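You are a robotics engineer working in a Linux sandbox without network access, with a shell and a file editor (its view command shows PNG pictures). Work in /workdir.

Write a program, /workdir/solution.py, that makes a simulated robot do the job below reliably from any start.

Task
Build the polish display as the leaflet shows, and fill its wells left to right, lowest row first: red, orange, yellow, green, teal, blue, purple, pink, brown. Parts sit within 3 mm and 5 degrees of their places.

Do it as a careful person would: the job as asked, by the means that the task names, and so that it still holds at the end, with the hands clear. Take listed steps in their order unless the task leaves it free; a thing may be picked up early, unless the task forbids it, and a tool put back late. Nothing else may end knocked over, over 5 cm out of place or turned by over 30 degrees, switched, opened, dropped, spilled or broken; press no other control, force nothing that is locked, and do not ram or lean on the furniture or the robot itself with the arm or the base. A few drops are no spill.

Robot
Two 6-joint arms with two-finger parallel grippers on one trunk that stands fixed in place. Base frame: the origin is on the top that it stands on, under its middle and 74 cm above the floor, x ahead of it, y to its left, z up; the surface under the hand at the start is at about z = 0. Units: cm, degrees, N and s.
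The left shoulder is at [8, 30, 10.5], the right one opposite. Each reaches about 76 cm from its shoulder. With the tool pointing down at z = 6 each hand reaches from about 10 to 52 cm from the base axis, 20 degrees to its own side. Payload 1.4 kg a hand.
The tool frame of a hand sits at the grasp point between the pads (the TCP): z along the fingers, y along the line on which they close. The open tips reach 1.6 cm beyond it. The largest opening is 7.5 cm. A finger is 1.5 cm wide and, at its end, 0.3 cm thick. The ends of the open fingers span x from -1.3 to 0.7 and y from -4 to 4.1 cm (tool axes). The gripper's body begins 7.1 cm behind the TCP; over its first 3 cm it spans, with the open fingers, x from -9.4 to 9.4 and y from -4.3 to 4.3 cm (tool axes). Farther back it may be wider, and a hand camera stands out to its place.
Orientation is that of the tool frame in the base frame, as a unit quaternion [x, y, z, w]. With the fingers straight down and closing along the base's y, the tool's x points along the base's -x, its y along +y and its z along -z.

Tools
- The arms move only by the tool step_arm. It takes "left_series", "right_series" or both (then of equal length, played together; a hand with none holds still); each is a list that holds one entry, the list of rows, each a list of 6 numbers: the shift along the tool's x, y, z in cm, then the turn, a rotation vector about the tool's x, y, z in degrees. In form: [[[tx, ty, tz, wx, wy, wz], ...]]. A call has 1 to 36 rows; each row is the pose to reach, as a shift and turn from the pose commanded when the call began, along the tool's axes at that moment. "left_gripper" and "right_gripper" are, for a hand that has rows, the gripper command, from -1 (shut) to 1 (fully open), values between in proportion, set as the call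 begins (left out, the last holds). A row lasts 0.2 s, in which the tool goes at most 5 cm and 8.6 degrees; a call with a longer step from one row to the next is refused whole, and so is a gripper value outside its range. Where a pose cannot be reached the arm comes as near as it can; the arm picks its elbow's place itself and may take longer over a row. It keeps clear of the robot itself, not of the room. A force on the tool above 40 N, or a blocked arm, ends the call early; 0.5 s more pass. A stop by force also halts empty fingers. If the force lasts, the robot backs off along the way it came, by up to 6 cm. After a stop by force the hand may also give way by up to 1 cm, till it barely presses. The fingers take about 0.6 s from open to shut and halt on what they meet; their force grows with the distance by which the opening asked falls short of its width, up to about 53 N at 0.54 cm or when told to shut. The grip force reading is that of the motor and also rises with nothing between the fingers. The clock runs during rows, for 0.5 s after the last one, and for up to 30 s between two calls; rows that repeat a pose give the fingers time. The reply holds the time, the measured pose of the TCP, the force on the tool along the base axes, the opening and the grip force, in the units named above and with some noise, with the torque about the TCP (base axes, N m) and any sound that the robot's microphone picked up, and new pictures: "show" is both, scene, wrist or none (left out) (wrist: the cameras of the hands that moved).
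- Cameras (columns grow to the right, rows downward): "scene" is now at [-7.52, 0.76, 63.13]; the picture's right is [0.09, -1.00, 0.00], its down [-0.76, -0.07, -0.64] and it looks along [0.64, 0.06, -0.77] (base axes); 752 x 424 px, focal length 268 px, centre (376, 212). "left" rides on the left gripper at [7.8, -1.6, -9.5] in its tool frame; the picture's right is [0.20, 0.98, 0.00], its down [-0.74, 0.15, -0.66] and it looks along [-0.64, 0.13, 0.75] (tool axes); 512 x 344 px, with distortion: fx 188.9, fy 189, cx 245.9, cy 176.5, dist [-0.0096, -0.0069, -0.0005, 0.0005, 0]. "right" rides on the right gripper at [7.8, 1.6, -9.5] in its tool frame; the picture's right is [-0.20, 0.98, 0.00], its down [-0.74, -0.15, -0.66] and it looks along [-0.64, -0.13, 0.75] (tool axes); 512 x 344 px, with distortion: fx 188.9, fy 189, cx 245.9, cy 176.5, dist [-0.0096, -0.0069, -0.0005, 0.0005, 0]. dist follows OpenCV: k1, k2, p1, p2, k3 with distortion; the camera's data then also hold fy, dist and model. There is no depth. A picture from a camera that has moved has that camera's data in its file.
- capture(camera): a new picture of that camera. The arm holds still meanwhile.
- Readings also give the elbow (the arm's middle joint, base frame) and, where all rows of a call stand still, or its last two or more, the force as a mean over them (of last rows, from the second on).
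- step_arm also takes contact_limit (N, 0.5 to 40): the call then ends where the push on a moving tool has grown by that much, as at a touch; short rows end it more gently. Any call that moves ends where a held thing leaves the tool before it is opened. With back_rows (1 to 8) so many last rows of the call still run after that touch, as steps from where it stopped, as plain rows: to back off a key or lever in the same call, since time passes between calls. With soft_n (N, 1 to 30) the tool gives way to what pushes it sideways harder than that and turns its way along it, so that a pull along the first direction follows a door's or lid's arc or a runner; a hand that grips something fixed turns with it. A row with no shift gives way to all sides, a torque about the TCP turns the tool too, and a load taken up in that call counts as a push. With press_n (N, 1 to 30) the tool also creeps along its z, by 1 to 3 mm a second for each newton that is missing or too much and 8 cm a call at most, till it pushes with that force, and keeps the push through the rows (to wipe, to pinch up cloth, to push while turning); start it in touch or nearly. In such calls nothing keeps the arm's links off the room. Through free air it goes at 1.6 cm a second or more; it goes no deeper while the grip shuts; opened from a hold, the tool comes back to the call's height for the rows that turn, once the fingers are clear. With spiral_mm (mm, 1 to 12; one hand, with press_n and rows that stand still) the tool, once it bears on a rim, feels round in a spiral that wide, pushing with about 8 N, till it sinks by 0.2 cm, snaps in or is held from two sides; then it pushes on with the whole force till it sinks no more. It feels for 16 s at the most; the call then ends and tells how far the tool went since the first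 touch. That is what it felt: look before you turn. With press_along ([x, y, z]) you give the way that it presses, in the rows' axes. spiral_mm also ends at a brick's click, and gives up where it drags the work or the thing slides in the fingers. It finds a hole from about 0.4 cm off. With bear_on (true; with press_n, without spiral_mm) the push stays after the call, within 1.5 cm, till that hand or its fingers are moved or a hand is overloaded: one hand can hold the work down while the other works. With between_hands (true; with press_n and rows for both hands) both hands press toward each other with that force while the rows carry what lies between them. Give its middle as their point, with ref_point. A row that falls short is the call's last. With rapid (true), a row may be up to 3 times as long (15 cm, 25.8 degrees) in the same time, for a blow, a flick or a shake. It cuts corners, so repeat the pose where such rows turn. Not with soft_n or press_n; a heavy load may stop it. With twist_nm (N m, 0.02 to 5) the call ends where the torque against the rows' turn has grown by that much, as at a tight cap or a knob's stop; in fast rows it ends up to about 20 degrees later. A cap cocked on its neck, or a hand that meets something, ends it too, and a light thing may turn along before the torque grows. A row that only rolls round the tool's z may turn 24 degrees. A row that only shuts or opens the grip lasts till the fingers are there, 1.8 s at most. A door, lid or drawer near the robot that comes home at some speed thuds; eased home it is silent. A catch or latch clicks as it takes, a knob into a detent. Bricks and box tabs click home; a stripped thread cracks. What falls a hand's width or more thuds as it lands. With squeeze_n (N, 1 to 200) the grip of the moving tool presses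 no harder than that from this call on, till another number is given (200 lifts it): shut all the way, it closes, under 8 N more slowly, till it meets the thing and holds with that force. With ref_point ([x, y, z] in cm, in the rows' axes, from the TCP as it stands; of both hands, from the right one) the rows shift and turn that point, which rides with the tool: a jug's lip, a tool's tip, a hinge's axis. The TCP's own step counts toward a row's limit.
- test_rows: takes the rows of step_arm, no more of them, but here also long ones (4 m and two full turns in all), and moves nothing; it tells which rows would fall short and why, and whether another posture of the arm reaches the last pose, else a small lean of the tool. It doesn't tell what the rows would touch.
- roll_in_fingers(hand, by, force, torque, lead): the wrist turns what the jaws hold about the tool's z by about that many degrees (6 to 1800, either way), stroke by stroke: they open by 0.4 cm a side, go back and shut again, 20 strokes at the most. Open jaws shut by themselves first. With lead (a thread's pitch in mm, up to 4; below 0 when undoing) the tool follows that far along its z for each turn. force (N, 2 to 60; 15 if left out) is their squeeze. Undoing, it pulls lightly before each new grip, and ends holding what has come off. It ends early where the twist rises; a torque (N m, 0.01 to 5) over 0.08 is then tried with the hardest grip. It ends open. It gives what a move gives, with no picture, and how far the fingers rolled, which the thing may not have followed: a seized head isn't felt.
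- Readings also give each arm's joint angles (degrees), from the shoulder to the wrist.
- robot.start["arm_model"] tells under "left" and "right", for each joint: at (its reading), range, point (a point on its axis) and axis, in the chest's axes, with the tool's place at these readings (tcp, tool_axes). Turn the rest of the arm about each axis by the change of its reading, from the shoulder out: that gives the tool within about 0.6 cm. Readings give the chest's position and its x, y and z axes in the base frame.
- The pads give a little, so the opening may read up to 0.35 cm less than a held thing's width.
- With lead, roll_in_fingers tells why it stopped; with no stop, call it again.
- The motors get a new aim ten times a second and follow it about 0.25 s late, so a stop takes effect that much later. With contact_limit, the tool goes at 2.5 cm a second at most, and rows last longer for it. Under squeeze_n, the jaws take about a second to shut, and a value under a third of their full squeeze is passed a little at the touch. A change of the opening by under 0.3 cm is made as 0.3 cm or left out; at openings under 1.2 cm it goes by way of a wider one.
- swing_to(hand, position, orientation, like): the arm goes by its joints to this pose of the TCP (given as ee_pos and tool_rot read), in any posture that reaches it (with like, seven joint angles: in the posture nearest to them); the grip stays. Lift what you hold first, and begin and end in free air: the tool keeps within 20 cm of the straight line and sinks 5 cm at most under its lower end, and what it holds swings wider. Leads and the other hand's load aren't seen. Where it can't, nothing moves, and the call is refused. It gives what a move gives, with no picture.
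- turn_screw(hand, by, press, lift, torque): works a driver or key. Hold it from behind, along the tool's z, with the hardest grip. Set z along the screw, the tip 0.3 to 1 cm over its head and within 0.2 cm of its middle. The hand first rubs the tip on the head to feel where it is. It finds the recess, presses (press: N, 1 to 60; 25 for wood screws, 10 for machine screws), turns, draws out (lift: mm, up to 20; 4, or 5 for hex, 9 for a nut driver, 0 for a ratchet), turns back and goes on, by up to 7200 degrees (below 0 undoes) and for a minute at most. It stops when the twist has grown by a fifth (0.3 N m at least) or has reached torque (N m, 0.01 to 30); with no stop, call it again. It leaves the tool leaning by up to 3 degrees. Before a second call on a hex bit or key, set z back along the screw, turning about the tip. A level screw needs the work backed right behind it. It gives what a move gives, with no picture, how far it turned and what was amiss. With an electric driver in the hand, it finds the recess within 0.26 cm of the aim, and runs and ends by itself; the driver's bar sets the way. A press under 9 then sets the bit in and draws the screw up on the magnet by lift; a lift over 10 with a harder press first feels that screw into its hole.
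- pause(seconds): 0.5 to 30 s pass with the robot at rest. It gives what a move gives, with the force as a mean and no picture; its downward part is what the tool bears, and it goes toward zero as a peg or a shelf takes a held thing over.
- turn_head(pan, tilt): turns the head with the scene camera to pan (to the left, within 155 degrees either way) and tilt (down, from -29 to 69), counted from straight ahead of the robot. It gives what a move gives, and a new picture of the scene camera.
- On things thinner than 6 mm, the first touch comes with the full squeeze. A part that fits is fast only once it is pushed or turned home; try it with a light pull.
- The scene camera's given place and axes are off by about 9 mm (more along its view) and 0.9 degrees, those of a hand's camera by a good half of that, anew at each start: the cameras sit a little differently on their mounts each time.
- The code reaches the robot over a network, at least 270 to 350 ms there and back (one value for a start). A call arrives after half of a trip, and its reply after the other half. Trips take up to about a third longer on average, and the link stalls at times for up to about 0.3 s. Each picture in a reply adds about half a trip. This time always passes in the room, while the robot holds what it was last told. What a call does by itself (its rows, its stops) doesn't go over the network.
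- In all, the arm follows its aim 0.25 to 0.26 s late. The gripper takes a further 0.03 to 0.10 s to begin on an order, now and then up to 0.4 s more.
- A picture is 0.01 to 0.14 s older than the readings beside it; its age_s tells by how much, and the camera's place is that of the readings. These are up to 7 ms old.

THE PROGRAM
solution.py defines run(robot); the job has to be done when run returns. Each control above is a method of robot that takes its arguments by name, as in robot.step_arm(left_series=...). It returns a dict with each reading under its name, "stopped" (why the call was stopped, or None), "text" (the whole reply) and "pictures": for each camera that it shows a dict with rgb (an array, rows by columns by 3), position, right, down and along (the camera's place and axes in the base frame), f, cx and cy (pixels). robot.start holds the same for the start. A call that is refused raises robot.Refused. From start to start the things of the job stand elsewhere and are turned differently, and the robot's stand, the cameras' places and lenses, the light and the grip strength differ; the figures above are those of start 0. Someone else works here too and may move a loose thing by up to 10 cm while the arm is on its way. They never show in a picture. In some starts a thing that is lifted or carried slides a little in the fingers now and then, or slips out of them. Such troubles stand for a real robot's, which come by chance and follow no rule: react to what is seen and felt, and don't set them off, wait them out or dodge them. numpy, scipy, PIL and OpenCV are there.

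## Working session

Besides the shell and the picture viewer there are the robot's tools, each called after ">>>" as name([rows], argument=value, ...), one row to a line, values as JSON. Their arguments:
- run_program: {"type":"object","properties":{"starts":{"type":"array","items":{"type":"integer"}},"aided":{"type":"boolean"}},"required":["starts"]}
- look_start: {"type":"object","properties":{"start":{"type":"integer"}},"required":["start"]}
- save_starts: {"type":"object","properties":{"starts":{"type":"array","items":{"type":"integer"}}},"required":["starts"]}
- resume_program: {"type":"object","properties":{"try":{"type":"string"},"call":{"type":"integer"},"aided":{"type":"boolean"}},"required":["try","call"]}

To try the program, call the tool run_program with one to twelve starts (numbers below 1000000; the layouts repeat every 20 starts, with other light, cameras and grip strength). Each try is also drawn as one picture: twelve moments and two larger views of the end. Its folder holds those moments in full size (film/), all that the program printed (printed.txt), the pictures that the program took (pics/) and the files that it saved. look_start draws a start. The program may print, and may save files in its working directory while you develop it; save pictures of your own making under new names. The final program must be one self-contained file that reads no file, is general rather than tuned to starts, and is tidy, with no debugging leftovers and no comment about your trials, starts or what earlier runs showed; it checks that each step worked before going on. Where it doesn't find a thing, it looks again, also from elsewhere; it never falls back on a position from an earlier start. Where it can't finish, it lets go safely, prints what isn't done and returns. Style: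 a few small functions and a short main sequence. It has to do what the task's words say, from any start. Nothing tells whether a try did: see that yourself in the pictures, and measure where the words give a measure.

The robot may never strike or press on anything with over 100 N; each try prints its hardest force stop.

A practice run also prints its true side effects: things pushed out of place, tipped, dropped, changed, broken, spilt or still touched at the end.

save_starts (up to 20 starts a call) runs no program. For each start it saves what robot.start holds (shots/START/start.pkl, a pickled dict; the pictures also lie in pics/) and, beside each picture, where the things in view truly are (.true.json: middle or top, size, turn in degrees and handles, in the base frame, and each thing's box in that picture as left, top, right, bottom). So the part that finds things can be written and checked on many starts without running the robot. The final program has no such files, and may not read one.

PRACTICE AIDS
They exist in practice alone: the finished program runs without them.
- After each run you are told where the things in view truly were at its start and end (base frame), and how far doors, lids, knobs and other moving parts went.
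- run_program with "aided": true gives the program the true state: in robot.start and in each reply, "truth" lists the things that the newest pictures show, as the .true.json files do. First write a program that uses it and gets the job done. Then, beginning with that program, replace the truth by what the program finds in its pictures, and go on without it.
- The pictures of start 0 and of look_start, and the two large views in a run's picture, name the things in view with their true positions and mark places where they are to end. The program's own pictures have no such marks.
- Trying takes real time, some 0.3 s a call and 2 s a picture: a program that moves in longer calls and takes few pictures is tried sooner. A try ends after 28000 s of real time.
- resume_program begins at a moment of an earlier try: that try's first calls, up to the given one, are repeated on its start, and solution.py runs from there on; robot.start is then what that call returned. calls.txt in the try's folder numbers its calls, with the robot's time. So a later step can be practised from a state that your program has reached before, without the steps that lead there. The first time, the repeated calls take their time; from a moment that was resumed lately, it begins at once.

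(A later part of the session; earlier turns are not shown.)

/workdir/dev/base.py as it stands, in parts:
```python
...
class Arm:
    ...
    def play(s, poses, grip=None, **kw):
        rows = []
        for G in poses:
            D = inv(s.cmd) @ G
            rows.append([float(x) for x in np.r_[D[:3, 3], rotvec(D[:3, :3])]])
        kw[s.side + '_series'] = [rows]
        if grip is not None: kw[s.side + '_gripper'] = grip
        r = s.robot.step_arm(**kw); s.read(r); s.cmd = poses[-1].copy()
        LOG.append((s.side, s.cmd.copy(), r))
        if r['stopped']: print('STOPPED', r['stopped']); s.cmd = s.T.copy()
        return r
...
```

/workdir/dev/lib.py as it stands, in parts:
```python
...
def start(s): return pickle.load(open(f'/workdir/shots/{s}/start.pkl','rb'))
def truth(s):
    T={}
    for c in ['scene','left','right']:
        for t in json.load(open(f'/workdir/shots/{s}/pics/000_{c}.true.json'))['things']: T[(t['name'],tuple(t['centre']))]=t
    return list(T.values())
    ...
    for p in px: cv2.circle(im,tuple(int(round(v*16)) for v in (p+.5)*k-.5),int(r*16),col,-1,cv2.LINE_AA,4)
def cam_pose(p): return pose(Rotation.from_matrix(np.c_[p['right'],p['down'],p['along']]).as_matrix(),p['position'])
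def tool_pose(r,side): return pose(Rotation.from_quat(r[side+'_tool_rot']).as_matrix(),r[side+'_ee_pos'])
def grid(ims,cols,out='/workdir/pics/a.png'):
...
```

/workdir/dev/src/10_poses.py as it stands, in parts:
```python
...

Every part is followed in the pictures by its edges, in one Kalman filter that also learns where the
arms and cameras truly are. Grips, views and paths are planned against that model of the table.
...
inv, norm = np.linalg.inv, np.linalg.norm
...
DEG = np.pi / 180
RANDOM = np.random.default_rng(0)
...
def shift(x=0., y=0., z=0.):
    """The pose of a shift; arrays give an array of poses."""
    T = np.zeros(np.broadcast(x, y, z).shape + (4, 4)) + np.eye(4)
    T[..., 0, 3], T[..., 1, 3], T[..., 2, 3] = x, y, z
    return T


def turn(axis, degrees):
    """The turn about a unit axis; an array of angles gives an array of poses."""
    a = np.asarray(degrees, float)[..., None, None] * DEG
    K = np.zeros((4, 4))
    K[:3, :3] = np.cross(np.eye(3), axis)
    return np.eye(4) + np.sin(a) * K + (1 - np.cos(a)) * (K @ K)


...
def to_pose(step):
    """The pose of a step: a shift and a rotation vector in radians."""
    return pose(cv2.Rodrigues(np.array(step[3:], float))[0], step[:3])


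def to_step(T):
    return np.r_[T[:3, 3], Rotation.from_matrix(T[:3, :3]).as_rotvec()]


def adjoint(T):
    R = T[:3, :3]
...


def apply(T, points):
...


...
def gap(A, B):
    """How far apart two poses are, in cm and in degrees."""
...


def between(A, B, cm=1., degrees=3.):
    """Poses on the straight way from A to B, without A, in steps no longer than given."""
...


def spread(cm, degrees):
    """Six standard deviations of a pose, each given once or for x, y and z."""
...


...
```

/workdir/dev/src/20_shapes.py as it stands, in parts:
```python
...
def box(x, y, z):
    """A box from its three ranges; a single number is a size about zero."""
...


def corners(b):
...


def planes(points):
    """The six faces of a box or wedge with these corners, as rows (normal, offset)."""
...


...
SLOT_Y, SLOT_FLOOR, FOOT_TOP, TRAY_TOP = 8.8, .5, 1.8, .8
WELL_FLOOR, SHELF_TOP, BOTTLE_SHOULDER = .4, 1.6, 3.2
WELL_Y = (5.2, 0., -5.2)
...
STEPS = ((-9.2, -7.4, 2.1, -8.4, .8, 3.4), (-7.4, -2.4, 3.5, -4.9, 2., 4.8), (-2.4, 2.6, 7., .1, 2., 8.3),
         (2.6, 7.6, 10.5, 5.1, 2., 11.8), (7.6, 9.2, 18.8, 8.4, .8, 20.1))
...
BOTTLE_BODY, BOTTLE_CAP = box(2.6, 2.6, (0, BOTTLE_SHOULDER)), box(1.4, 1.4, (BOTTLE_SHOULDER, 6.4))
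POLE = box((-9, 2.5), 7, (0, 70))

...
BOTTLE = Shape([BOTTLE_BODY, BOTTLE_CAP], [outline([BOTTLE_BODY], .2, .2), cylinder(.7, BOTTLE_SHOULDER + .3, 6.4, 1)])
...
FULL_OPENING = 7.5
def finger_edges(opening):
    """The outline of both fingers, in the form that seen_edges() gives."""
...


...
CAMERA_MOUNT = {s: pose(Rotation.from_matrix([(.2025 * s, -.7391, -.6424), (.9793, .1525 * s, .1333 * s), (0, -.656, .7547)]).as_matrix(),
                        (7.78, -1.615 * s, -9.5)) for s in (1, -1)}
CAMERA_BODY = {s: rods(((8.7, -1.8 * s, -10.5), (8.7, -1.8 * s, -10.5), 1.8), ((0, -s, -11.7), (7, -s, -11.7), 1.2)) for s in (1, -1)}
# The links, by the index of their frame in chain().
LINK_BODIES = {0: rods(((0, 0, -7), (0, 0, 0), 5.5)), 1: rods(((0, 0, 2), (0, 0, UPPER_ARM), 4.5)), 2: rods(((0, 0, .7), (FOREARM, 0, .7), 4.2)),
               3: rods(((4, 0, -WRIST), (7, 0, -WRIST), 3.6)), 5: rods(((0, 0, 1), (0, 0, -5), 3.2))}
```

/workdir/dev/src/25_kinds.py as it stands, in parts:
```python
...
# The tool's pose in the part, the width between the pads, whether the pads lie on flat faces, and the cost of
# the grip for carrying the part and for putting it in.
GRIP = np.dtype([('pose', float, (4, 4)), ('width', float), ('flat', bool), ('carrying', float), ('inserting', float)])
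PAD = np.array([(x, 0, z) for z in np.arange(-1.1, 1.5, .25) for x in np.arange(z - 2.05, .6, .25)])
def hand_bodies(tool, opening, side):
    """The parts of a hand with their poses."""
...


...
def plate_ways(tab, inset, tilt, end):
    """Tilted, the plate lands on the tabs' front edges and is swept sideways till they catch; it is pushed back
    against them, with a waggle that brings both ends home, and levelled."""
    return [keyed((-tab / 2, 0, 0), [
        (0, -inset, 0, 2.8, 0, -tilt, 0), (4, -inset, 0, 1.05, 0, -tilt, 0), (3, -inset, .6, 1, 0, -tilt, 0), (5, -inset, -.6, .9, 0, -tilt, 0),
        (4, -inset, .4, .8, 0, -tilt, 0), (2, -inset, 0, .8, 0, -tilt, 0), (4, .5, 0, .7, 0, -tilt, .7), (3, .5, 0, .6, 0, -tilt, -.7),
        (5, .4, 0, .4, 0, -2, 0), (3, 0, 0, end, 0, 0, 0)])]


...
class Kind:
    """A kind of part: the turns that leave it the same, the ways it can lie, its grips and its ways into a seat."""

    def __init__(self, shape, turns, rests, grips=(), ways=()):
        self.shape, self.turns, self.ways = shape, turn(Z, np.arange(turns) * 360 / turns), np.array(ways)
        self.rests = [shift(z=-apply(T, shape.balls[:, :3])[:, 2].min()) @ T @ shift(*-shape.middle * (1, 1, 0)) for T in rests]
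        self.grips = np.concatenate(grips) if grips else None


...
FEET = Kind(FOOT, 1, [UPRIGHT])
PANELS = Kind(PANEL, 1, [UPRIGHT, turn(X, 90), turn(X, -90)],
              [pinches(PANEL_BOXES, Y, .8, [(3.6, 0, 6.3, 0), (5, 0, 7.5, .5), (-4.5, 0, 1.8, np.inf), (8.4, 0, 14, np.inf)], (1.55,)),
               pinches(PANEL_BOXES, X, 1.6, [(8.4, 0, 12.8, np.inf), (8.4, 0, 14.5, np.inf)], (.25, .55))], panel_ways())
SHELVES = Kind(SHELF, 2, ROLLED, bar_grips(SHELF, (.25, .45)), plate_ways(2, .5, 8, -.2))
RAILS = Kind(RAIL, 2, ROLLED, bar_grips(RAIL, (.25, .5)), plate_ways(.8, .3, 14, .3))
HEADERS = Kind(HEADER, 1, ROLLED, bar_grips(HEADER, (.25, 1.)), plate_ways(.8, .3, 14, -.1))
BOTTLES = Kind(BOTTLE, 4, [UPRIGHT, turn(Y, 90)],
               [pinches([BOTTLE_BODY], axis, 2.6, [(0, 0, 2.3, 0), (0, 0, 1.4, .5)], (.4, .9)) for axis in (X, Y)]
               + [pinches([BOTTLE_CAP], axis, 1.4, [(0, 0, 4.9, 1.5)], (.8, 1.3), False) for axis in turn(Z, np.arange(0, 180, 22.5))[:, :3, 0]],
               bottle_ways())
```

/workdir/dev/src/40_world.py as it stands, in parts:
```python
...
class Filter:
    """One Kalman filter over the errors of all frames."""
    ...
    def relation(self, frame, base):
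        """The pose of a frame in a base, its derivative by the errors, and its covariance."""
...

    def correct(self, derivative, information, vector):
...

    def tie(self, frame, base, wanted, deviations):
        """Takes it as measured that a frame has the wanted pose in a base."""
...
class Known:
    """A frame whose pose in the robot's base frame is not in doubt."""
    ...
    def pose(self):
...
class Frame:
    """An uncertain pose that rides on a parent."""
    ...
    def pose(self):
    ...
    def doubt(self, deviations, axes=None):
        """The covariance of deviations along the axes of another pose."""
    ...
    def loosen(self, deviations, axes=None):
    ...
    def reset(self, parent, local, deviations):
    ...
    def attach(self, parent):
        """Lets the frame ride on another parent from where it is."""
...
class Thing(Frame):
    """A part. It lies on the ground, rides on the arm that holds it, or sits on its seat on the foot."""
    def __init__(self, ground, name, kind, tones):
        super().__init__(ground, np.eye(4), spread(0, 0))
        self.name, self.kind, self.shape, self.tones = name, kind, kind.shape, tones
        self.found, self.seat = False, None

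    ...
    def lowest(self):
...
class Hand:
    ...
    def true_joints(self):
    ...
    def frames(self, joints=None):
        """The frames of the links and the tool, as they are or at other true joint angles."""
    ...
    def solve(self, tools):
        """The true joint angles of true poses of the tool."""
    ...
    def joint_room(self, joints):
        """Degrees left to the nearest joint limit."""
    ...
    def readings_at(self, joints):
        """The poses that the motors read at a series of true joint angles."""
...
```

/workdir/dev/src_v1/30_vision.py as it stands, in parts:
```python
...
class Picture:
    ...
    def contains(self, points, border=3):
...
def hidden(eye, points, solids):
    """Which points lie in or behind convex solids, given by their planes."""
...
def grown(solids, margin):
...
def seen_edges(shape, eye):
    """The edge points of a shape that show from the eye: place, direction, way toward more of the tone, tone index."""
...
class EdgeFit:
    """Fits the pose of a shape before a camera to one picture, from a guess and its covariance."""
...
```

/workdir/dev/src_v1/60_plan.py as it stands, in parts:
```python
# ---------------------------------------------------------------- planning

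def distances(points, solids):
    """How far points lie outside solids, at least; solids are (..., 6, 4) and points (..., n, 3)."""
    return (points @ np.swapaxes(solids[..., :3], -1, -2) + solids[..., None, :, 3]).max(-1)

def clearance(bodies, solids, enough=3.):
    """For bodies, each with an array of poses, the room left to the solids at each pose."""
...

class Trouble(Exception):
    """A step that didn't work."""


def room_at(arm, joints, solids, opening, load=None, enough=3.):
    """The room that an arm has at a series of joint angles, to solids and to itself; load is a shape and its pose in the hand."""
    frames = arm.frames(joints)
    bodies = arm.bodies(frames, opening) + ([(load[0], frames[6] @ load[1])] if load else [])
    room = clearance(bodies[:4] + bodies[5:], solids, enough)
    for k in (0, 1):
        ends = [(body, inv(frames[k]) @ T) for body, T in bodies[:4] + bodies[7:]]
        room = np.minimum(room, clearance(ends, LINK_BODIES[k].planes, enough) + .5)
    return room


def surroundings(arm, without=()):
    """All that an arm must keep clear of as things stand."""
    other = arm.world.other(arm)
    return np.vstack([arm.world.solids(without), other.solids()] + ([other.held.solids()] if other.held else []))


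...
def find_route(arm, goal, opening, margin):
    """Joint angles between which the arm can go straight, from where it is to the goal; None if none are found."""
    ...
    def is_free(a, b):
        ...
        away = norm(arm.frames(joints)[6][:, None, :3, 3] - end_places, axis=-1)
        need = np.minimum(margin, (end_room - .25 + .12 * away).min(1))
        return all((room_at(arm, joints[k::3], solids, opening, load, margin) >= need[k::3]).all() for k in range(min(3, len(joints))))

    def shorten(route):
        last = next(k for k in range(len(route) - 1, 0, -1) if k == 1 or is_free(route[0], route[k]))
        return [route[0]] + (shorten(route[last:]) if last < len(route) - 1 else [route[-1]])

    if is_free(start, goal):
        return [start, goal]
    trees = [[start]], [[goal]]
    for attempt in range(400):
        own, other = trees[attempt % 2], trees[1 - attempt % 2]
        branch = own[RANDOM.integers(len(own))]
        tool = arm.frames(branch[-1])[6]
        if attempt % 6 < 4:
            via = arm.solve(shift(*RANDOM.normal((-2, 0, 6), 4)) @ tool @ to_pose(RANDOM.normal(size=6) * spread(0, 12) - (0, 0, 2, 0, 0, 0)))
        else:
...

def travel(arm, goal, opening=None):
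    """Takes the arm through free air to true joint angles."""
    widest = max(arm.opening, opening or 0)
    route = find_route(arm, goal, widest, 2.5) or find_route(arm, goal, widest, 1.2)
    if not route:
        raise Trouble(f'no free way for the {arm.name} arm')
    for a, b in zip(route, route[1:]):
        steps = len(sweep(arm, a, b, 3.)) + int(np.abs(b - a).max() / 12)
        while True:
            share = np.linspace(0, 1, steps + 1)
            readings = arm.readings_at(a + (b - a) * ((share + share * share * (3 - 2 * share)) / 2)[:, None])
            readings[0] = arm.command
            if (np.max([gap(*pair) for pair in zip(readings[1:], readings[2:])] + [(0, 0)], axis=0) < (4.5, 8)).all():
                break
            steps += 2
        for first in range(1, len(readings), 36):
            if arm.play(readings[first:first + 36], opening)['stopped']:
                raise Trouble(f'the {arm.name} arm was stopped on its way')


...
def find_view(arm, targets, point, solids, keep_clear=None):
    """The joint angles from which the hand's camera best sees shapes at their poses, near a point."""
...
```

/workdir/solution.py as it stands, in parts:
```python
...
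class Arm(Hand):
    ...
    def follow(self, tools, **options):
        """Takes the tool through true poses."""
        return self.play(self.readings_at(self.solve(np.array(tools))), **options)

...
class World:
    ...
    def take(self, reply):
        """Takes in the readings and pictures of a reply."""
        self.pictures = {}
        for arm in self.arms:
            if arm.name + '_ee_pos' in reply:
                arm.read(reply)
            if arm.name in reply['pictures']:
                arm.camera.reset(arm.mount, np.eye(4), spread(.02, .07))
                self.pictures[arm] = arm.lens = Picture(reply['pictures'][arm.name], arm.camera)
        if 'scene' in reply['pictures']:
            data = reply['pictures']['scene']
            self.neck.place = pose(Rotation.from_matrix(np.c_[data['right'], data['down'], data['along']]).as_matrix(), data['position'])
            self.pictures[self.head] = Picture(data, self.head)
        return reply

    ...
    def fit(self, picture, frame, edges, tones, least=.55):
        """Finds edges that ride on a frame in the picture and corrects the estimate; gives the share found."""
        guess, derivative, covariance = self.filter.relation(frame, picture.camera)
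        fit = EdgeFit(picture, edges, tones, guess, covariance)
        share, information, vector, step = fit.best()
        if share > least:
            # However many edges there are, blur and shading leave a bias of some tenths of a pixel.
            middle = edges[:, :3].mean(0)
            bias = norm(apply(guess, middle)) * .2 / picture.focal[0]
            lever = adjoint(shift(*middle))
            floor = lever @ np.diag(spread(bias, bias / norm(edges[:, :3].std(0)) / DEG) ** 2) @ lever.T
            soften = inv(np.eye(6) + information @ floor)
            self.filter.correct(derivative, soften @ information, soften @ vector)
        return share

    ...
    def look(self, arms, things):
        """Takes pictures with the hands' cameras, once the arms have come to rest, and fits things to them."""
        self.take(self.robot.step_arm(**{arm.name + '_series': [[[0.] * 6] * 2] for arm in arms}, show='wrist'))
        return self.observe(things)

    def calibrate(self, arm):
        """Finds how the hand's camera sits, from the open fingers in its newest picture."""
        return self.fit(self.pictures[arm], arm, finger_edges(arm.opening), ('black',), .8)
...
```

```bash
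cd /workdir && python3 - <<'EOF'
def sub(f,a,b):
    s=open(f).read(); assert a in s,(f,a); open(f,'w').write(s.replace(a,b))
f='dev/src/25_kinds.py'
sub(f,"(5, .4, 0, .4, 0, -2, 0), (3, 0, 0, end, 0, 0, 0)])]","(5, .4, 0, .4, 0, -2, 0), (3, 0, 0, end, 0, -1.5, 0)])]")
sub(f,'''    """A kind of part: the turns that leave it the same, the ways it can lie, its grips and its ways into a seat."""

    def __init__(self, shape, turns, rests, grips=(), ways=()):
        self.shape, self.turns, self.ways = shape, turn(Z, np.arange(turns) * 360 / turns), np.array(ways)
''','''    """A kind of part: the turns that leave it the same, the ways it can lie, its grips, its ways into a seat, and the
    room that the hand needs there."""

    def __init__(self, shape, turns, rests, grips=(), ways=(), room=.1):
        self.shape, self.room = shape, room
        self.ways = np.array([way @ turn(Z, 360 * k / turns) for way in ways for k in range(turns)])
        self.span = 360 / turns
''')
sub(f,"plate_ways(.8, .3, 14, .3))","plate_ways(.8, .3, 14, .3), -.45)")
f='dev/src/20_shapes.py'
sub(f,"POLE = box((-9, 2.5), 7, (0, 70))","POLE, RACK = box((-9, 2.5), 7, (0, 70)), box(21, 5.6, (-1, 1.8))")
sub(f,"(8.7, -1.8 * s, -10.5), 1.8)","(8.7, -1.8 * s, -10.5), 2.1)")
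EOF
cat > dev/src/50_robot.py <<'EOF'
# ---------------------------------------------------------------- the robot and what it sees

SEEN = .55  # the share of a thing's edges that must be found


class Trouble(Exception):
    """A step that didn't work."""


class Arm(Hand):
    def __init__(self, world, name, side):
        super().__init__(world.ground, side)
        self.world, self.name, self.held, self.grip = world, name, None, None
        self.mount = Frame(self, CAMERA_MOUNT[side], spread(.38, .4))
        self.camera = Frame(self.mount, np.eye(4), spread(0, 0))
        self.read(world.robot.start)
        self.command, self.free_moves, self.touching = self.reading, 1, False

    def read(self, reply):
        self.take(pose(Rotation.from_quat(reply[self.name + '_tool_rot']).as_matrix(), reply[self.name + '_ee_pos']))
        self.opening = reply[self.name + '_width']
        if self.held and self.opening < self.grip['width'] - .55:
            self.release().found = False

    def bodies(self, frames, opening):
        return hand_bodies(frames[6], opening, self.side) + [(body, frames[k]) for k, body in LINK_BODIES.items()]

    def solids(self, joints=None, opening=None):
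        return np.vstack([body.planes @ inv(T) for body, T in self.bodies(self.frames(joints), opening or self.opening)])

    def hold(self, thing, grip):
        """Notes that the pads have shut on a thing, which lines it up with them."""
        thing.attach(self)
        self.held, self.grip, flat = thing, grip, grip['flat']
        thing.loosen(spread((.05, .4, .05), (4, .7, 4) if flat else 2.5), self.pose())
        self.filter.tie(self, thing, grip['pose'], spread((9, .04, 9), (.6, 90, .6) if flat else 90))

    def release(self):
        thing, self.held = self.held, None
        if thing.parent is self:
            thing.attach(self.world.ground)
        return thing

    def play(self, readings, opening=None, touching=False, **options):
        """Takes the tool through poses as the motors read them; tells whether it got through."""
        rows = [(to_step(inv(self.command) @ T) / spread(1, 1)).tolist() for T in readings]
        if opening is not None:
            options[self.name + '_gripper'] = float(np.clip(2 * opening / FULL_OPENING - 1, -1, 1))
        held = self.held
        reply = self.world.take(self.world.robot.step_arm(**{self.name + '_series': [rows]}, **options))
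        self.command, self.touching = readings[-1], touching
        if reply['stopped'] or gap(self.command, self.reading)[0] > 1.5:
            self.command, self.free_moves = self.reading, 0
        elif not touching:
            # The tool comes to rest a little off its command, and differently each time.
            self.free_moves += 1
            self.command = self.command @ to_pose(to_step(inv(self.command) @ self.reading) * max(.2, 1 / self.free_moves))
        if held and not self.held:
            raise Trouble(f'the {held.name} slipped out of the fingers')
        return not reply['stopped'] and gap(readings[-1], self.reading)[0] < 1.5

    def follow(self, tools, **options):
        """Takes the tool through true poses."""
        joints = self.solve(np.array(tools))
        if np.isnan(joints).any():
            raise Trouble(f'out of reach for the {self.name} arm')
        return self.play(self.readings_at(joints), **options)

    def move(self, tool, **options):
        """Takes the tool straight to a true pose."""
        return self.follow(between(self.pose(), tool), **options)

    def set_opening(self, opening):
        self.play([self.command] * 2, opening, touching=True)


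class World:
    def __init__(self, robot):
        self.robot, self.filter, self.things = robot, Filter(), []
        self.ground, self.neck = Known(self.filter), Known(self.filter)
        self.furniture = [planes(corners(POLE))]
        self.head = Frame(self.neck, np.eye(4), spread((.5, .5, .8), .6))
        self.left, self.right = self.arms = Arm(self, 'left', 1), Arm(self, 'right', -1)
        self.take(robot.start)

    def add(self, name, kind, *tones):
        self.things.append(Thing(self.ground, name, kind, tones))
        return self.things[-1]

    def found(self):
        return [thing for thing in self.things if thing.found]

    def take(self, reply):
        """Takes in the readings and pictures of a reply."""
        self.pictures = {}
        for arm in self.arms:
            if arm.name + '_ee_pos' in reply:
                arm.read(reply)
            if arm.name in reply['pictures']:
                # An arm that touches something bends by more than its motors tell.
                arm.camera.reset(arm.mount, np.eye(4), spread(.2, .7) if arm.touching else spread(.02, .07))
                self.pictures[arm] = arm.lens = Picture(reply['pictures'][arm.name], arm.camera)
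        if 'scene' in reply['pictures']:
            data = reply['pictures']['scene']
            self.neck.place = pose(Rotation.from_matrix(np.c_[data['right'], data['down'], data['along']]).as_matrix(), data['position'])
            self.pictures[self.head] = Picture(data, self.head)
        return reply

    def other(self, arm):
        return self.right if arm is self.left else self.left

    def solids(self, without=(), floor=TRAY_TOP):
        """The table, the furniture and the things that no hand holds."""
        skip = (*without, *(arm.held for arm in self.arms))
        table = planes(corners(box(400, 400, (-30, floor))))
        return np.vstack([[table] + self.furniture] + [thing.solids() for thing in self.found() if thing not in skip])

    def fit(self, picture, frame, edges, tones, least=SEEN, jump=None):
        """Finds edges that ride on a frame in the picture and corrects the estimate; gives the share found.
        jump is the covariance of a sudden move that the frame may have made."""
        guess, derivative, covariance = self.filter.relation(frame, picture.camera)
        share, information, vector, step = EdgeFit(picture, edges, tones, guess, covariance).best()
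        if share < .75 and jump is not None:
            moved = EdgeFit(picture, edges, tones, guess, covariance + jump).best()
            if moved[0] > max(share + .15, least + .1):
                self.filter.covariance[frame.block, frame.block] += jump
                share, information, vector, step = moved
        if share > least:
            # However many edges there are, blur and shading leave a bias of some tenths of a pixel.
            middle = edges[:, :3].mean(0)
            bias = norm(apply(guess, middle)) * .2 / picture.focal[0]
            lever = adjoint(shift(*middle))
            floor = lever @ np.diag(spread(bias, bias / norm(edges[:, :3].std(0)) / DEG) ** 2) @ lever.T
            soften = inv(np.eye(6) + information @ floor)
            self.filter.correct(derivative, soften @ information, soften @ vector)
        return share

    def blockers(self, picture, thing):
        """All that may hide a thing in a picture."""
        solids = [grown(other.solids(), .1 if other.parent is self.ground else -.05) for other in self.found() if other is not thing]
        for arm in self.arms:
            own = picture.camera is arm.camera
            solids.append(grown(np.delete(arm.solids(), (7, 8), 0), .1) if own else grown(arm.solids(), .4))
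        return np.vstack(solids)

    def edges_in_view(self, picture, thing):
        T, camera = thing.pose(), picture.camera.pose()
        edges = seen_edges(thing.shape, apply(inv(T), camera[:3, 3]))
        edges = edges[picture.contains(apply(inv(camera) @ T, edges[:, :3]))]
        return edges[~hidden(camera[:3, 3], apply(T, edges[:, :3]), self.blockers(picture, thing))] if len(edges) else edges

    def observe(self, things, target=None):
        """Fits things to the newest pictures; tells whether the target, which may have moved, was seen."""
        seen = False
        for thing in things:
            jump = None
            if thing is target and thing.parent in self.arms:
                jump = thing.doubt(spread((1.2, .05, 1.2), (1, 9, 1)), thing.parent.pose())
            elif thing is target:
                jump = thing.doubt(spread((1.5, 1.5, .02), (0, 0, 8)), shift(*thing.middle()))
            for picture in self.pictures.values():
                edges = self.edges_in_view(picture, thing)
                if len(edges) >= 15:
                    seen |= self.fit(picture, thing, edges, thing.tones, jump=jump) > SEEN and thing is target
        return seen

    def look(self, arms, things, target=None):
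        """Takes pictures with the hands' cameras, once the arms have come to rest, and fits things to them."""
        self.take(self.robot.step_arm(**{arm.name + '_series': [[[0.] * 6] * 2] for arm in arms}, show='wrist'))
        return self.observe([thing for thing in things if thing.found], target)

    def calibrate(self, arm):
        """Finds how the hand's camera sits, from the open fingers in its newest picture."""
        return self.fit(self.pictures[arm], arm, finger_edges(arm.opening), ('black',), .8)


EOF
python3 - <<'EOF'
f='/workdir/dev/src/60_plan.py'
s=open(f).read()
def sub(a,b):
    global s
    assert a in s,a; s=s.replace(a,b)
sub('''class Trouble(Exception):
    """A step that didn't work."""


''','')
sub("room = np.minimum(room, clearance(ends, LINK_BODIES[k].planes, enough) + .5)","room = np.minimum(room, 3 * (clearance(ends, LINK_BODIES[k].planes, 1 + enough / 3) - 1))")
sub('''def surroundings(arm, without=()):''','''def surroundings(arm, floor=TRAY_TOP):''')
sub("arm.world.solids(without), other.solids()","arm.world.solids(floor=floor), other.solids()")
sub('''    if is_free(start, goal):
''','''    if end_room[1] < -.2:
        return None
    if is_free(start, goal):
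''')
a=s.index('def travel'); b=s.index('    for a, b in zip(route')
s=s[:a]+'''def make_way(arm, solids):
    """Sends an idle arm to its rest if it is near solids."""
    if not arm.held and room_at(arm, arm.true_joints()[None], solids, arm.opening, enough=4)[0] < 3.9:
        travel(arm, REST * (arm.side, 1, 1, 1, arm.side, arm.side))


def travel(arm, goal, opening=None):
    """Takes the arm through free air to true joint angles."""
    if np.isnan(goal).any():
        raise Trouble(f'out of reach for the {arm.name} arm')
    widest = max(arm.opening, opening or 0)
    route = find_route(arm, goal, widest, 2.5) or find_route(arm, goal, widest, 1.2)
    if not route:
        raise Trouble(f'no free way for the {arm.name} arm')
'''+s[b:]
sub("if arm.play(readings[first:first + 36], opening)['stopped']:","if not arm.play(readings[first:first + 36], opening):")
sub("# ---------------------------------------------------------------- planning\n","# ---------------------------------------------------------------- planning\n\nREST = np.array([15., -25, -5, -35, 0, 0])\n\n")
s=s.rstrip('\n')+'\n\n\n'
open(f,'w').write(s)
EOF
cat > dev/src/65_grips.py <<'EOF'
# ---------------------------------------------------------------- choosing grips

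APPROACH = shift(z=-np.array([0, 2, 4.5, 9]))  # the way between a grip and its stand-off
FINGER_GAP, RELEASE_GAP, LIFT = .7, .35, 4.


def strain(arm, tools, openings, solids, least=.15):
    """The cost of candidates, each a series of tool poses; infinite where one is out of reach or has too little room."""
    joints = arm.solve(tools)
    openings, slack = np.broadcast_to(openings, joints.shape[:2]), arm.joint_room(joints).min(1)
    room = np.where(slack > 3, 1.5, -9.)
    for k in range(tools.shape[1]):
        ok = room > least
        if ok.any():
            room[ok] = np.minimum(room[ok], room_at(arm, joints[ok, k], solids, openings[ok, k], enough=1.5))
    return np.where(room > least, .6 / np.maximum(room - least + .3, .3) + 8 / np.maximum(slack, 3), np.inf)


def picking_costs(arm, thing, grips):
    tools = thing.pose() @ grips['pose'][:, None]
    solids = arm.world.solids(floor=min(TRAY_TOP, thing.lowest()) + .1)
    cost = strain(arm, tools @ APPROACH, grips['width'][:, None] + 2 * FINGER_GAP, solids)
    ok = cost < np.inf
    cost[ok] += strain(arm, shift(z=LIFT) @ tools[ok], grips['width'][ok, None], arm.world.solids([thing])) / 4
    return cost + grips['carrying']


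def inserting_costs(arm, thing, grips, seat, allowance=0.):
    """The cost of putting a thing on its seat, for each grip and each of its ways in."""
    world, ways = arm.world, thing.kind.ways
    places = world.foot.pose() @ seat @ np.concatenate([ways[:, [-1] * 4 + [4, 0]], shift(z=1.5) @ ways[:, :1]], 1)
    tools = places @ grips['pose'][:, None, None] @ shift(z=-np.array([0, 2, 4.5, 7, 0, 0, 0]))
    widths = np.repeat(grips['width'], len(ways))[:, None] + np.r_[[2 * RELEASE_GAP] * 4, 0, 0, 0]
    cost = strain(arm, tools.reshape(-1, 7, 4, 4), widths, world.solids([thing]), thing.kind.room - allowance)
    own = clearance(hand_bodies(grips['pose'], grips['width'] + 2 * RELEASE_GAP, arm.side), thing.shape.planes)
    return cost.reshape(len(grips), -1) + np.where(own > .15 - allowance, grips['inserting'], np.inf)[:, None]


def find_handover(giver, held, thing, costs):
    """Where the giver, with the grip held, can pass a thing to the other hand in one of the cheapest of its grips.
    Gives the giver's joint angles and the other hand's grip."""
    world, taker = giver.world, giver.world.other(giver)
    order = np.argsort(costs)[:min(300, np.isfinite(costs).sum())]
    grips, costs, room = thing.kind.grips[order], costs[order], 1.5
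    for back, retreat in ((0, 0), (2, 0), (4.5, 0), (9, 0), (0, 2), (0, 4.5)) if len(order) else ():
        bodies = hand_bodies(held['pose'] @ shift(z=-retreat), held['width'] + (2 * FINGER_GAP if back == 0 else 0), giver.side)
        solids = np.vstack([body.planes @ inv(T) for body, T in bodies] + [thing.shape.planes] * (retreat == 0))
        bodies = hand_bodies(grips['pose'] @ shift(z=-back), grips['width'] + (2 * FINGER_GAP if retreat == 0 else 0), taker.side)
        room = np.minimum(room, clearance(bodies, solids, 1.5))
    if not np.any(room > .35) or not len(order):
        return None
    grips, costs = grips[room > .35][:60], (costs + .6 / np.maximum(room, .1))[room > .35][:60]
    tools = shift(*RANDOM.uniform((16, -14, 12), (40, 14, 34), (5000, 3)).T)
    tools[:, :3, :3] = Rotation.from_quat(RANDOM.normal(size=(5000, 4))).as_matrix()
    tools = tools[giver.joint_room(giver.solve(tools)) > 8][:500]
    places = tools @ inv(held['pose'])
    slack = np.minimum(taker.joint_room(taker.solve(places[:, None] @ grips['pose'])), giver.joint_room(giver.solve(tools))[:, None])
    total = np.where(slack > 8, costs + 10 / np.maximum(slack, 8) + .04 * tools[:, 2:3, 3], np.inf)
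    total[clearance([(thing.shape, places)], world.solids([thing])) < 2.9] = np.inf
    best = np.argsort(total, axis=None)[:min(400, np.isfinite(total).sum())]
    where, which = np.unravel_index(best, total.shape)
    takes, widths = places[where, None] @ grips['pose'][which, None] @ APPROACH, grips['width'][which, None] + 2 * FINGER_GAP
    free = strain(giver, tools[where, None] @ APPROACH[::3], held['width'] + 2 * FINGER_GAP, world.solids([thing]), 1.4)
    free += strain(taker, takes, widths, world.solids([thing]), 1.4)
    for k in np.flatnonzero(free < np.inf)[:40]:
        joints = giver.solve(tools[where[k]])
        if strain(taker, takes[k:k + 1], widths[k], giver.solids(joints, held['width']), .3)[0] < np.inf:
            return joints, grips[which[k]]
    return None


def plan_handover(giver, held, thing, inserting, twice=True):
    """A handover after which the thing can be put in, or else can be handed back so that it can."""
    taker = giver.world.other(giver)
    plan = find_handover(giver, held, thing, inserting[taker])
    for _ in range(6 if twice and not plan else 0):
        via = find_handover(giver, held, thing, thing.kind.grips['carrying'] + RANDOM.uniform(0, 4, len(thing.kind.grips)))
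        if via and find_handover(taker, via[1], thing, inserting[giver]):
            return via
    return plan


def inserting_table(world, thing, seat):
    return {arm: inserting_costs(arm, thing, thing.kind.grips, seat).min(1) for arm in world.arms}


def plan_pick(world, thing, seat):
    """The arm and the grip with which to pick a thing up; where it can, the same that put it in."""
    grips, inserting = thing.kind.grips, inserting_table(world, thing, seat)
    picking = np.array([picking_costs(arm, thing, grips) for arm in world.arms])
    picking += RANDOM.uniform(0, .05 + .5 * thing.misses, picking.shape)
    total = picking + [inserting[arm] for arm in world.arms]
    if total.min() < np.inf:
        side, index = np.unravel_index(total.argmin(), total.shape)
        return world.arms[side], grips[index]
    best = np.argsort(picking, axis=None)[:np.isfinite(picking).sum()]
    for twice, candidates in ((False, best[:150]), (True, best[:30:3])):
        for side, index in zip(*np.unravel_index(candidates, picking.shape)):
            if plan_handover(world.arms[side], grips[index], thing, inserting, twice):
                return world.arms[side], grips[index]
    raise Trouble(f'no grip fits the {thing.name}')


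EOF
cat > dev/src/70_skills.py <<'EOF'
# ---------------------------------------------------------------- handling the parts

def close_in(arm, thing, grip):
    """Brings the open fingers round a thing, checking on the way that it is still there, and shuts them."""
    world, opening = arm.world, grip['width'] + 2 * FINGER_GAP
    other = world.other(arm)
    watching = world.arms if other.held is thing else [arm]
    make_way(other, np.vstack([arm.solids(q) for q in arm.solve(thing.pose() @ grip['pose'] @ APPROACH[::3])]))
    travel(arm, arm.solve(thing.pose() @ grip['pose'] @ APPROACH[-1]), opening)
    stand_off = arm.pose()
    try:
        for step in (2, 0, 0, 0, None):
            if not world.look(watching, world.things if step == 2 else [thing], thing):
                thing.found = other.held is thing
                raise Trouble(f'the {thing.name} is not where it was')
            tool = thing.pose() @ grip['pose']
            if step is None or gap(arm.pose(), tool)[0] < .15:
                break
            solids = surroundings(arm, min(TRAY_TOP, thing.lowest()))
            if strain(arm, (tool @ APPROACH[:3])[None], opening, solids, -.05)[0] == np.inf:
                raise Trouble(f'that grip no longer fits the {thing.name}')
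            if gap(arm.pose(), tool @ APPROACH[step + 1])[0] > 1.5 and step < 2 and gap(arm.pose(), tool)[0] > 2 and abs(apply(inv(tool), arm.pose()[:3, 3])[1]) > .5:
                raise Trouble(f'the {thing.name} has moved')
            if not arm.move(tool @ APPROACH[step], contact_limit=12):
                raise Trouble(f'the fingers met something at the {thing.name}')
        arm.set_opening(0)
        if not -.45 < arm.opening - grip['width'] < .25:
            arm.set_opening(min(FULL_OPENING, max(arm.opening, grip['width']) + 2 * FINGER_GAP))
            raise Trouble(f'the fingers missed the {thing.name}')
    except Trouble:
        arm.move(stand_off)
        raise


def pick(arm, thing, grip):
    close_in(arm, thing, grip)
    if thing.kind is PANELS and thing.pose()[2, 2] > .9 and thing.lowest() > .55:
        arm.world.furniture.append(planes(apply(thing.pose(), corners(RACK))))
    arm.hold(thing, grip)
    if not arm.move(shift(z=LIFT) @ arm.pose()):
        raise Trouble(f'the {thing.name} is stuck')


def hand_over(giver, joints, grip):
    thing, taker = giver.held, giver.world.other(giver)
    make_way(taker, np.vstack([giver.solids(joints), thing.shape.planes @ inv(giver.frames(joints)[6] @ thing.local)]))
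    travel(giver, joints)
    close_in(taker, thing, grip)
    taker.hold(thing, grip)
    giver.release()
    giver.set_opening(giver.opening + 2 * FINGER_GAP)
    giver.move(giver.pose() @ APPROACH[-1])


def site(world, seat):
    """Where a seat is now: the display sways a little, so it goes by the parts that carry the seat."""
    seated = [thing for thing in world.things if thing.seat is not None]
    carriers = [thing for thing in seated if thing.kind is SHELVES and norm(thing.seat[[0, 2], 3] - seat[[0, 2], 3]) < 1]
    carriers = carriers or [thing for thing in seated if thing.kind is PANELS and seat[2, 3] > FOOT_TOP]
    offsets = [apply(thing.local @ inv(thing.seat), seat[:3, 3]) - seat[:3, 3] for thing in carriers]
    return world.foot.pose() @ shift(*np.mean(offsets or [(0, 0, 0)], axis=0)) @ seat


def misfit(world, thing, seat):
    """How far a thing's underside is off a seat, sideways and upward, and by how many degrees it is turned."""
    errors = inv(site(world, seat)) @ thing.pose() @ turn(Z, np.arange(0, 360, thing.kind.span))
    error = errors[errors[:, 0, 0].argmax()]
    base = corners(thing.shape.bounds)[::2]
    moves = apply(error, base) - base
    return norm(moves[:, :2], axis=1).max(), moves[:, 2].max(), gap(error, np.eye(4))[1]


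def watch(arm, thing, place, keep_clear):
    """Brings an idle arm's camera to where it sees a thing at a place, and the display."""
    world = arm.world
    marks = sorted([t for t in world.things if t.seat is not None and t is not thing], key=lambda t: norm(t.middle() - place[:3, 3]))
    marks = [t for t in marks if t.kind is not BOTTLES][:2] or [world.foot]
    targets = [(thing.shape, place)] + [(t.shape, t.pose()) for t in marks]
    view = find_view(arm, targets, place[:3, 3], np.vstack([world.solids(marks + [thing]), keep_clear]), grown(keep_clear, 1.5))
    travel(arm, view)


def insert(arm, seat, way):
    """Works the held thing into its seat, lets go once it is in, and checks that it sits there."""
    world, thing = arm.world, arm.held
    display = [world.foot] + [t for t in world.things if t.seat is not None and t.kind is not BOTTLES]

    def tools(poses):
        return site(world, seat) @ poses @ inv(thing.local)

    hover = arm.solve(tools(shift(z=1.5) @ way[0]))
    if np.isnan(hover).any() or gap(arm.pose(), arm.frames(hover)[6])[0] > 2.5:
        watch(world.other(arm), thing, site(world, seat) @ way[0], np.vstack([arm.solids(hover), arm.solids(arm.solve(tools(way[-1])))]))
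        travel(arm, hover)
    thing.loosen(spread((.5, .03, .5), (.5, 3, .5)), arm.pose())
    for step in range(5):
        if not (world.look(world.arms, display + [thing], thing) and arm.held):
            raise Trouble(f'the {thing.name} is not seen in the fingers')
        if step == 4 or step and gap(arm.pose(), tools(way[0]))[0] < .13:
            break
        arm.move(tools(way[0]))
    arm.follow(tools(shift(*RANDOM.normal(size=2) * min(.1, .05 * thing.misses)) @ way[1:]), touching=True, contact_limit=25)
    for part in display[1:]:
        part.loosen(spread((0, .1, 0), (.5, 0, 0)) if part.kind is PANELS else spread((0, .15, 0), 0))
    thing.loosen(spread(.4, 2.5))
    seen = world.look(world.arms, display + [thing], thing)
    sideways, upward, _ = misfit(world, thing, seat)
    if not seen or sideways > .35 or upward > .8:
        arm.move(shift(z=3.5) @ arm.pose())
        raise Trouble(f'the {thing.name} did not go in')
    arm.release()
    arm.set_opening(arm.grip['width'] + 2 * RELEASE_GAP)
    arm.move(arm.pose() @ shift(z=-7))
    for part in display[1:]:
        part.reset(world.foot, part.seat, seated_doubt(part))
    thing.reset(world.foot, seat, spread(.2, 1.5))
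    seen = world.look(world.arms, display + [thing], thing)
    sideways, upward, degrees = misfit(world, thing, seat)
    if not seen or max(sideways, upward) > .3 or degrees > 4:
        thing.attach(world.ground)
        thing.found = seen
        raise Trouble(f'the {thing.name} does not sit right')
    thing.seat = seat
    thing.reset(world.foot, seat, seated_doubt(thing))


def seated_doubt(thing):
    return spread((.03, .03, .02), (.3, .05, .15)) if thing.kind is PANELS else spread((.04, .04 + .005 * thing.seat[2, 3], .02), .3)


def advance(world, things, seat):
    """Takes the next step toward getting one of these things on the seat."""
    arm = next((arm for arm in world.arms if arm.held), None)
    thing = arm.held if arm else min(things, key=lambda t: t.middle()[1] + 10 * t.misses)
    try:
        if not arm:
            pick(*(lambda arm, grip: (arm, thing, grip))(*plan_pick(world, thing, seat)))
            return
        held = np.array([arm.grip], GRIP)
        held['pose'] = inv(thing.local)
        costs = inserting_costs(arm, thing, held, seat, .2)[0]
        if costs.min() < np.inf:
            insert(arm, seat, thing.kind.ways[(costs + RANDOM.uniform(0, thing.misses, len(costs))).argmin()])
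            return
        plan = plan_handover(arm, held[0], thing, inserting_table(world, thing, seat))
        if not plan:
            raise Trouble(f'no way to get the {thing.name} to its seat')
        hand_over(arm, *plan)
    except Trouble as trouble:
        thing.misses += 1
        print(f'Trying again: {trouble}.')


EOF
cat > dev/src/90_main.py <<'EOF'
# ---------------------------------------------------------------- the job

COLOURS = 'red', 'orange', 'yellow', 'green', 'teal', 'blue', 'purple', 'pink', 'brown'


def list_steps(world):
    """The leaflet's steps in their order, each as the parts that can go on a seat, and that seat on the foot."""
    world.foot = world.add('foot', FEET, 'white')
    panels = [world.add('side panel', PANELS, 'black') for _ in range(2)]
    shelves = [world.add('shelf', SHELVES, 'white') for _ in range(3)]
    rail, *rows, top = (shift(x, 0, SLOT_FLOOR + height) for _, _, height, x, _, _ in STEPS)
    wells = [row @ shift(0, y, WELL_FLOOR) for row in rows for y in WELL_Y]
    return ([(panels, shift(0, y, SLOT_FLOOR)) for y in (SLOT_Y, -SLOT_Y)] + [(shelves, row) for row in rows]
            + [([world.add('rail', RAILS, 'gold')], rail)]
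            + [([world.add(colour + ' bottle', BOTTLES, colour, 'gold')], well) for colour, well in zip(COLOURS, wells)]
            + [([world.add('header', HEADERS, 'pink')], top)])


def install(world, things, seat):
    for _ in range(20):
        if any(thing.seat is seat for thing in things):
            return
        search(world)
        advance(world, [thing for thing in things if thing.seat is None], seat)
    raise Trouble(f'the {things[0].name} is not in its place')


def run(robot):
    world = World(robot)
    steps = list_steps(world)
    survey(world)
    for things, seat in steps:
        install(world, things, seat)
EOF
sed -i 's/self.found, self.seat = False, None/self.found, self.seat, self.misses = False, None, 0/' dev/src/40_world.py
cat > dev/fake.py <<'EOF'
# offline kinematic stand-in: python3 dev/fake.py layouts...
exec(open('/workdir/dev/lib.py').read())
import traceback
def tpose(t,shape):
    if shape is BOTTLE and t['tilt']>45:
        return shift(*t['centre'])@turn(Z,t['yaw']+LY)@turn(Y,90)@shift(z=-3.2)
    return shift(*t['centre'])@turn(Z,t['yaw']+90)@shift(z=-t['size'][2]/2)
LY=0
class Fake:
    def __init__(s,n):
        s.start=start(n); s.T={a:tool_pose(s.start,a) for a in ('left','right')}; s.w={'left':7.5,'right':7.5}; s.calls=0; s.rows=0; s.gw=0; s.pics=0
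    def step_arm(s,**k):
        s.calls+=1
        for a in s.T:
            if a+'_series' in k:
                rows=np.array(k[a+'_series'][0]); assert 0<len(rows)<=36,len(rows); s.rows+=len(rows); s.pics+='show' in k
                P=[np.eye(4)]+[to_pose(r*spread(1,1)) for r in rows]
                for A,B in zip(P,P[1:]): g=gap(A,B); assert g[0]<=5 and g[1]<=8.6,g
                s.T[a]=s.T[a]@P[-1]
            if a+'_gripper' in k: s.w[a]=3.75*(k[a+'_gripper']+1) or s.gw
        r={'pictures':{},'stopped':None}
        for a in s.T: r.update({a+'_ee_pos':s.T[a][:3,3],a+'_tool_rot':Rotation.from_matrix(s.T[a][:3,:3]).as_quat(),a+'_width':s.w[a]})
        return r
def survey(w):
    T=truth(w.n); used=[]
    key={'foot':'foot','side panel':'panel','shelf':'shelf','rail':'rail','header':'header'}
    for th in w.things:
        c=[t for t in T if key.get(th.name,th.name.split()[0]+' gel') in t['name'] and t not in used]
        if c: used.append(c[0]); P=tpose(c[0],th.shape)
        elif th.name=='header':
            p=min((t for t in w.things if t.kind is PANELS),key=lambda t:t.local[1,3]); P=p.local@shift(0,-5,-.1)@turn(Z,90)
        elif th.name=='side panel': P=w.things[1].local@shift(y=5.4)
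        elif th.name=='rail':
            p=min((t for t in w.things if t.kind is PANELS),key=lambda t:t.local[1,3]); P=p.local@shift(0,-9.6,-.1)@turn(Z,90)
        else: print('missing',th.name); P=shift(20,-8-3*len(used)%9,0)
        th.reset(w.ground,P,spread(.01,.1)); th.found=True
    F=w.foot.pose(); w.furniture.append(planes(apply(F@shift(17,0,0)@turn(Y,37),corners(box((0,1),44,(0,30))))))
    for a in w.arms:
        a.move(shift(0,-2*a.side,6)@a.pose()@turn(Y,20)); travel(a,REST*(a.side,1,1,1,a.side,a.side))
def search(w): pass
World.observe=lambda s,things,target=None: True
_ci=close_in
def close_in(arm,thing,grip):
    arm.world.robot.gw=grip['width']; _ci(arm,thing,grip); G=grip['pose']
    LOG.append('%s%s%.1f/%d@%.0f'%(arm.name[0].upper(),'' if grip['flat'] else 'c',grip['width'],round(np.degrees(np.arccos(-G[2,2]))),G[1,3]))
if __name__=='__main__':
  for n in map(int,sys.argv[1:]):
    t0=time.time(); rb=Fake(n); w=World(rb); w.n=n; steps=list_steps(w); out=[]
    try:
        survey(w)
        for things,seat in steps:
            LOG=[]; install(w,things,seat); out.append(things[0].name[:3]+':'+'>'.join(LOG))
    except Trouble as e: out.append('FAIL '+str(e))
    print(n,'%ds'%(time.time()-t0),rb.calls,'calls',rb.pics,'pics',' '.join(out),flush=True)
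EOF
export OMP_NUM_THREADS=1; timeout 550 python3 dev/fake.py 0 2>&1 | tail -30
```

```text
0 0s 0 calls 0 pics FAIL out of reach for the left arm
```

```bash
cd /workdir && sed -i 's/@a.pose()@turn(Y,20)/@a.pose()@turn(Y,-20)/' dev/fake.py; export OMP_NUM_THREADS=1 OPENBLAS_NUM_THREADS=1; timeout 550 python3 dev/fake.py 0 2>&1 | tail -30
```

```text
Trying again: no free way for the right arm.
Trying again: no free way for the right arm.
Trying again: no free way for the right arm.
Trying again: no free way for the right arm.
0 16s 382 calls 194 pics sid:L0.8/45@0 sid:L0.8/45@0 she:R4.2/15@0 she:R4.2/30@1 she:L4.2/0@0>R1.6/90@-7>L4.2/30@1 rai:L1.6/0@0 red:Rc1.4/30@0 ora:R2.6/15@-0 yel:R2.6/15@-0 gre:R2.6/30@-1 tea:L2.6/30@0 blu:Rc1.4/30@0 pur:R2.6/60@0 pin:Rc1.4/45@-0 bro:L2.6/30@0 hea:L1.6/30@-2>R3.6/90@2
```

```bash
cd /workdir && export OMP_NUM_THREADS=1 OPENBLAS_NUM_THREADS=1; cat > dev/all.sh <<'EOF'
#!/bin/bash
export OMP_NUM_THREADS=1 OPENBLAS_NUM_THREADS=1; cd /workdir
(timeout 560 python3 dev/fake.py 0 2 4 6 8 10 12 14 16 18 > /tmp/f0.txt 2>&1 &  timeout 560 python3 dev/fake.py 1 3 5 7 9 11 13 15 17 19 > /tmp/f1.txt 2>&1; wait)
cat /tmp/f0.txt /tmp/f1.txt | uniq -c | sed 's/@-\?0//g; s/^ *1 //; s/Trying again: //' | cut -c1-330
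EOF
chmod +x dev/all.sh; dev/all.sh
```

```text
      4 no free way for the right arm.
0 17s 382 calls 194 pics sid:L0.8/45 sid:L0.8/45 she:R4.2/15 she:R4.2/30@1 she:L4.2/0>R1.6/90@-7>L4.2/30@1 rai:L1.6/0 red:Rc1.4/30 ora:R2.6/15 yel:R2.6/15 gre:R2.6/30@-1 tea:L2.6/30 blu:Rc1.4/30 pur:R2.6/60 pin:Rc1.4/45 bro:L2.6/30 hea:L1.6/30@-2>R3.6/90@2
      5 no free way for the right arm.
2 20s 388 calls 200 pics sid:L0.8/45 sid:L0.8/45 she:R4.2/15 she:R4.2/30@1 she:L4.2/15@6>R1.6/90@-3>L4.2/30@1 rai:L1.6/15 red:R2.6/60>Lc1.4/45 ora:R2.6/30 yel:R2.6/15 gre:Rc1.4/45 tea:L2.6/30 blu:Rc1.4/30 pur:Rc1.4/45 pin:Rc1.4/45 bro:Rc1.4/45 hea:L1.6/30@-2>R3.6/90@2
missing brown bottle
      3 no free way for the right arm.
no free way for the left arm.
      4 no free way for the right arm.
4 23s 370 calls 188 pics sid:L0.8/45 sid:L0.8/45 she:R4.2/15 she:R4.2/30@1 she:L4.2/30@1 rai:L1.6/0 red:R2.6/30 ora:R2.6/15 yel:R2.6/15 gre:R2.6/30 tea:L2.6/30 blu:Rc1.4/30 pur:R2.6/45>Lc1.4/75 pin:Rc1.4/45 bro:L2.6/45@1 hea:L1.6/30@-2>R3.6/90@2
missing brown bottle
     19 no view for the left camera.
6 3s 55 calls 25 pics sid:L0.8/45 sid:L0.8/45 FAIL the shelf is not in its place
      3 no view for the left camera.
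no free way for the right arm.
     19 no view for the left camera.
8 14s 257 calls 125 pics sid:L0.8/45 sid:L0.8/45 she:R4.2/15 she:R4.2/30@1 she:L4.2/30@-2 rai:L1.6/0 red:R2.6/45>Lc1.4/45 ora:R2.6/75>L2.6/15 yel:R2.6/15 gre:Rc1.4/45 FAIL the teal bottle is not in its place
     19 no free way for the right arm.
10 7s 58 calls 25 pics sid:L0.8/45 sid:L0.8/45 FAIL the shelf is not in its place
      4 no view for the left camera.
      2 no free way for the left arm.
no free way for the right arm.
no free way for the left arm.
      2 no free way for the right arm.
no free way for the left arm.
no free way for the right arm.
     19 no view for the left camera.
12 25s 309 calls 153 pics sid:L0.8/45 sid:L0.8/45 she:R4.2/15 she:R4.2/30@1 she:L4.2/0>R1.6/90@-6>L4.2/30@1 rai:L1.6/0 red:R2.6/30 ora:Rc1.4/60 yel:R2.6/120>L2.6/15 gre:R2.6/30@1 tea:L2.6/15 blu:R2.6/30@1 FAIL the purple bottle is not in its place
      2 that grip no longer fits the teal bottle.
     17 no free way for the right arm.
14 20s 230 calls 115 pics sid:L0.8/45 sid:L0.8/45 she:R4.2/30@1 she:R4.2/30@1 she:L4.2/30@1 rai:L1.6/0 red:R2.6/30 ora:R2.6/30@-1 yel:R2.6/30 gre:Rc1.4/45 FAIL the teal bottle is not in its place
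no free way for the right arm.
     20 no grip fits the green bottle.
16 25s 210 calls 105 pics sid:L0.8/45 sid:L0.8/45 she:R4.2/15 she:R4.2/30@-1 she:L4.2/30@1 rai:L1.6/0 red:R2.6/30 ora:R2.6/105>Lc1.4/30 yel:R2.6/15 FAIL the green bottle is not in its place
     19 no view for the left camera.
18 5s 138 calls 69 pics sid:L0.8/45 sid:L0.8/45 she:R4.2/15 she:R4.2/30@1 she:L4.2/30@1 rai:L1.6/0 FAIL the red bottle is not in its place
      3 no free way for the right arm.
     20 no grip fits the red bottle.
1 22s 136 calls 66 pics sid:L0.8/45 sid:L0.8/45 she:R4.2/30@1 she:L4.2/15 she:L4.2/30@1 rai:L1.6/0 FAIL the red bottle is not in its place
     19 no free way for the right arm.
3 7s 74 calls 36 pics sid:L0.8/45 sid:L0.8/45 she:R4.2/30@1 FAIL the shelf is not in its place
     20 no grip fits the yellow bottle.
5 27s 171 calls 88 pics sid:L0.8/45 sid:L0.8/45 she:R4.2/15 she:R4.2/30@1 she:L4.2/30@2 rai:L1.6/15 red:R2.6/15 ora:R2.6/15 FAIL the yellow bottle is not in its place
no view for the left camera.
     20 no grip fits the yellow bottle.
7 27s 173 calls 88 pics sid:L0.8/45 sid:L0.8/45 she:R4.2/30@1 she:R4.2/30@-1 she:L4.2/30@1 rai:L1.6/0 red:R2.6/30 ora:R2.6/30 FAIL the yellow bottle is not in its place
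     19 no free way for the right arm.
9 7s 74 calls 36 pics sid:L0.8/45 sid:L0.8/45 she:R4.2/30@1 FAIL the shelf is not in its place
     10 no free way for the right arm.
     20 no grip fits the green bottle.
11 25s 215 calls 111 pics sid:L0.8/45 sid:L0.8/45 she:R4.2/30@1 she:L4.2/15 she:L4.2/0>R1.6/90@-7>L4.2/30@1 rai:L1.6/0 red:R2.6/30 ora:R2.6/30 yel:Rc1.4/30 FAIL the green bottle is not in its place
     20 no grip fits the shelf.
13 96s 85 calls 44 pics sid:L0.8/45 sid:L0.8/45 she:R4.2/30@1 she:R4.2/30@1 FAIL the shelf is not in its place
15 19s 364 calls 182 pics sid:L0.8/45 sid:L0.8/45 she:R4.2/15 she:R4.2/30@1 she:L4.2/30@1 rai:L1.6/0 red:R2.6/30 ora:R2.6/15 yel:R2.6/15 gre:R2.6/30 tea:R2.6/75 blu:R2.6/30 pur:Rc1.4/45 pin:Rc1.4/45 bro:L2.6/45 hea:L1.6/30@-2>R3.6/90@2
     19 no free way for the right arm.
17 8s 77 calls 36 pics sid:L0.8/45 sid:L0.8/45 she:R4.2/30@1 FAIL the shelf is not in its place
     20 no grip fits the shelf.
19 104s 88 calls 44 pics sid:L0.8/45 sid:L0.8/45 she:R4.2/30@-1 she:R4.2/30@1 FAIL the shelf is not in its place
```

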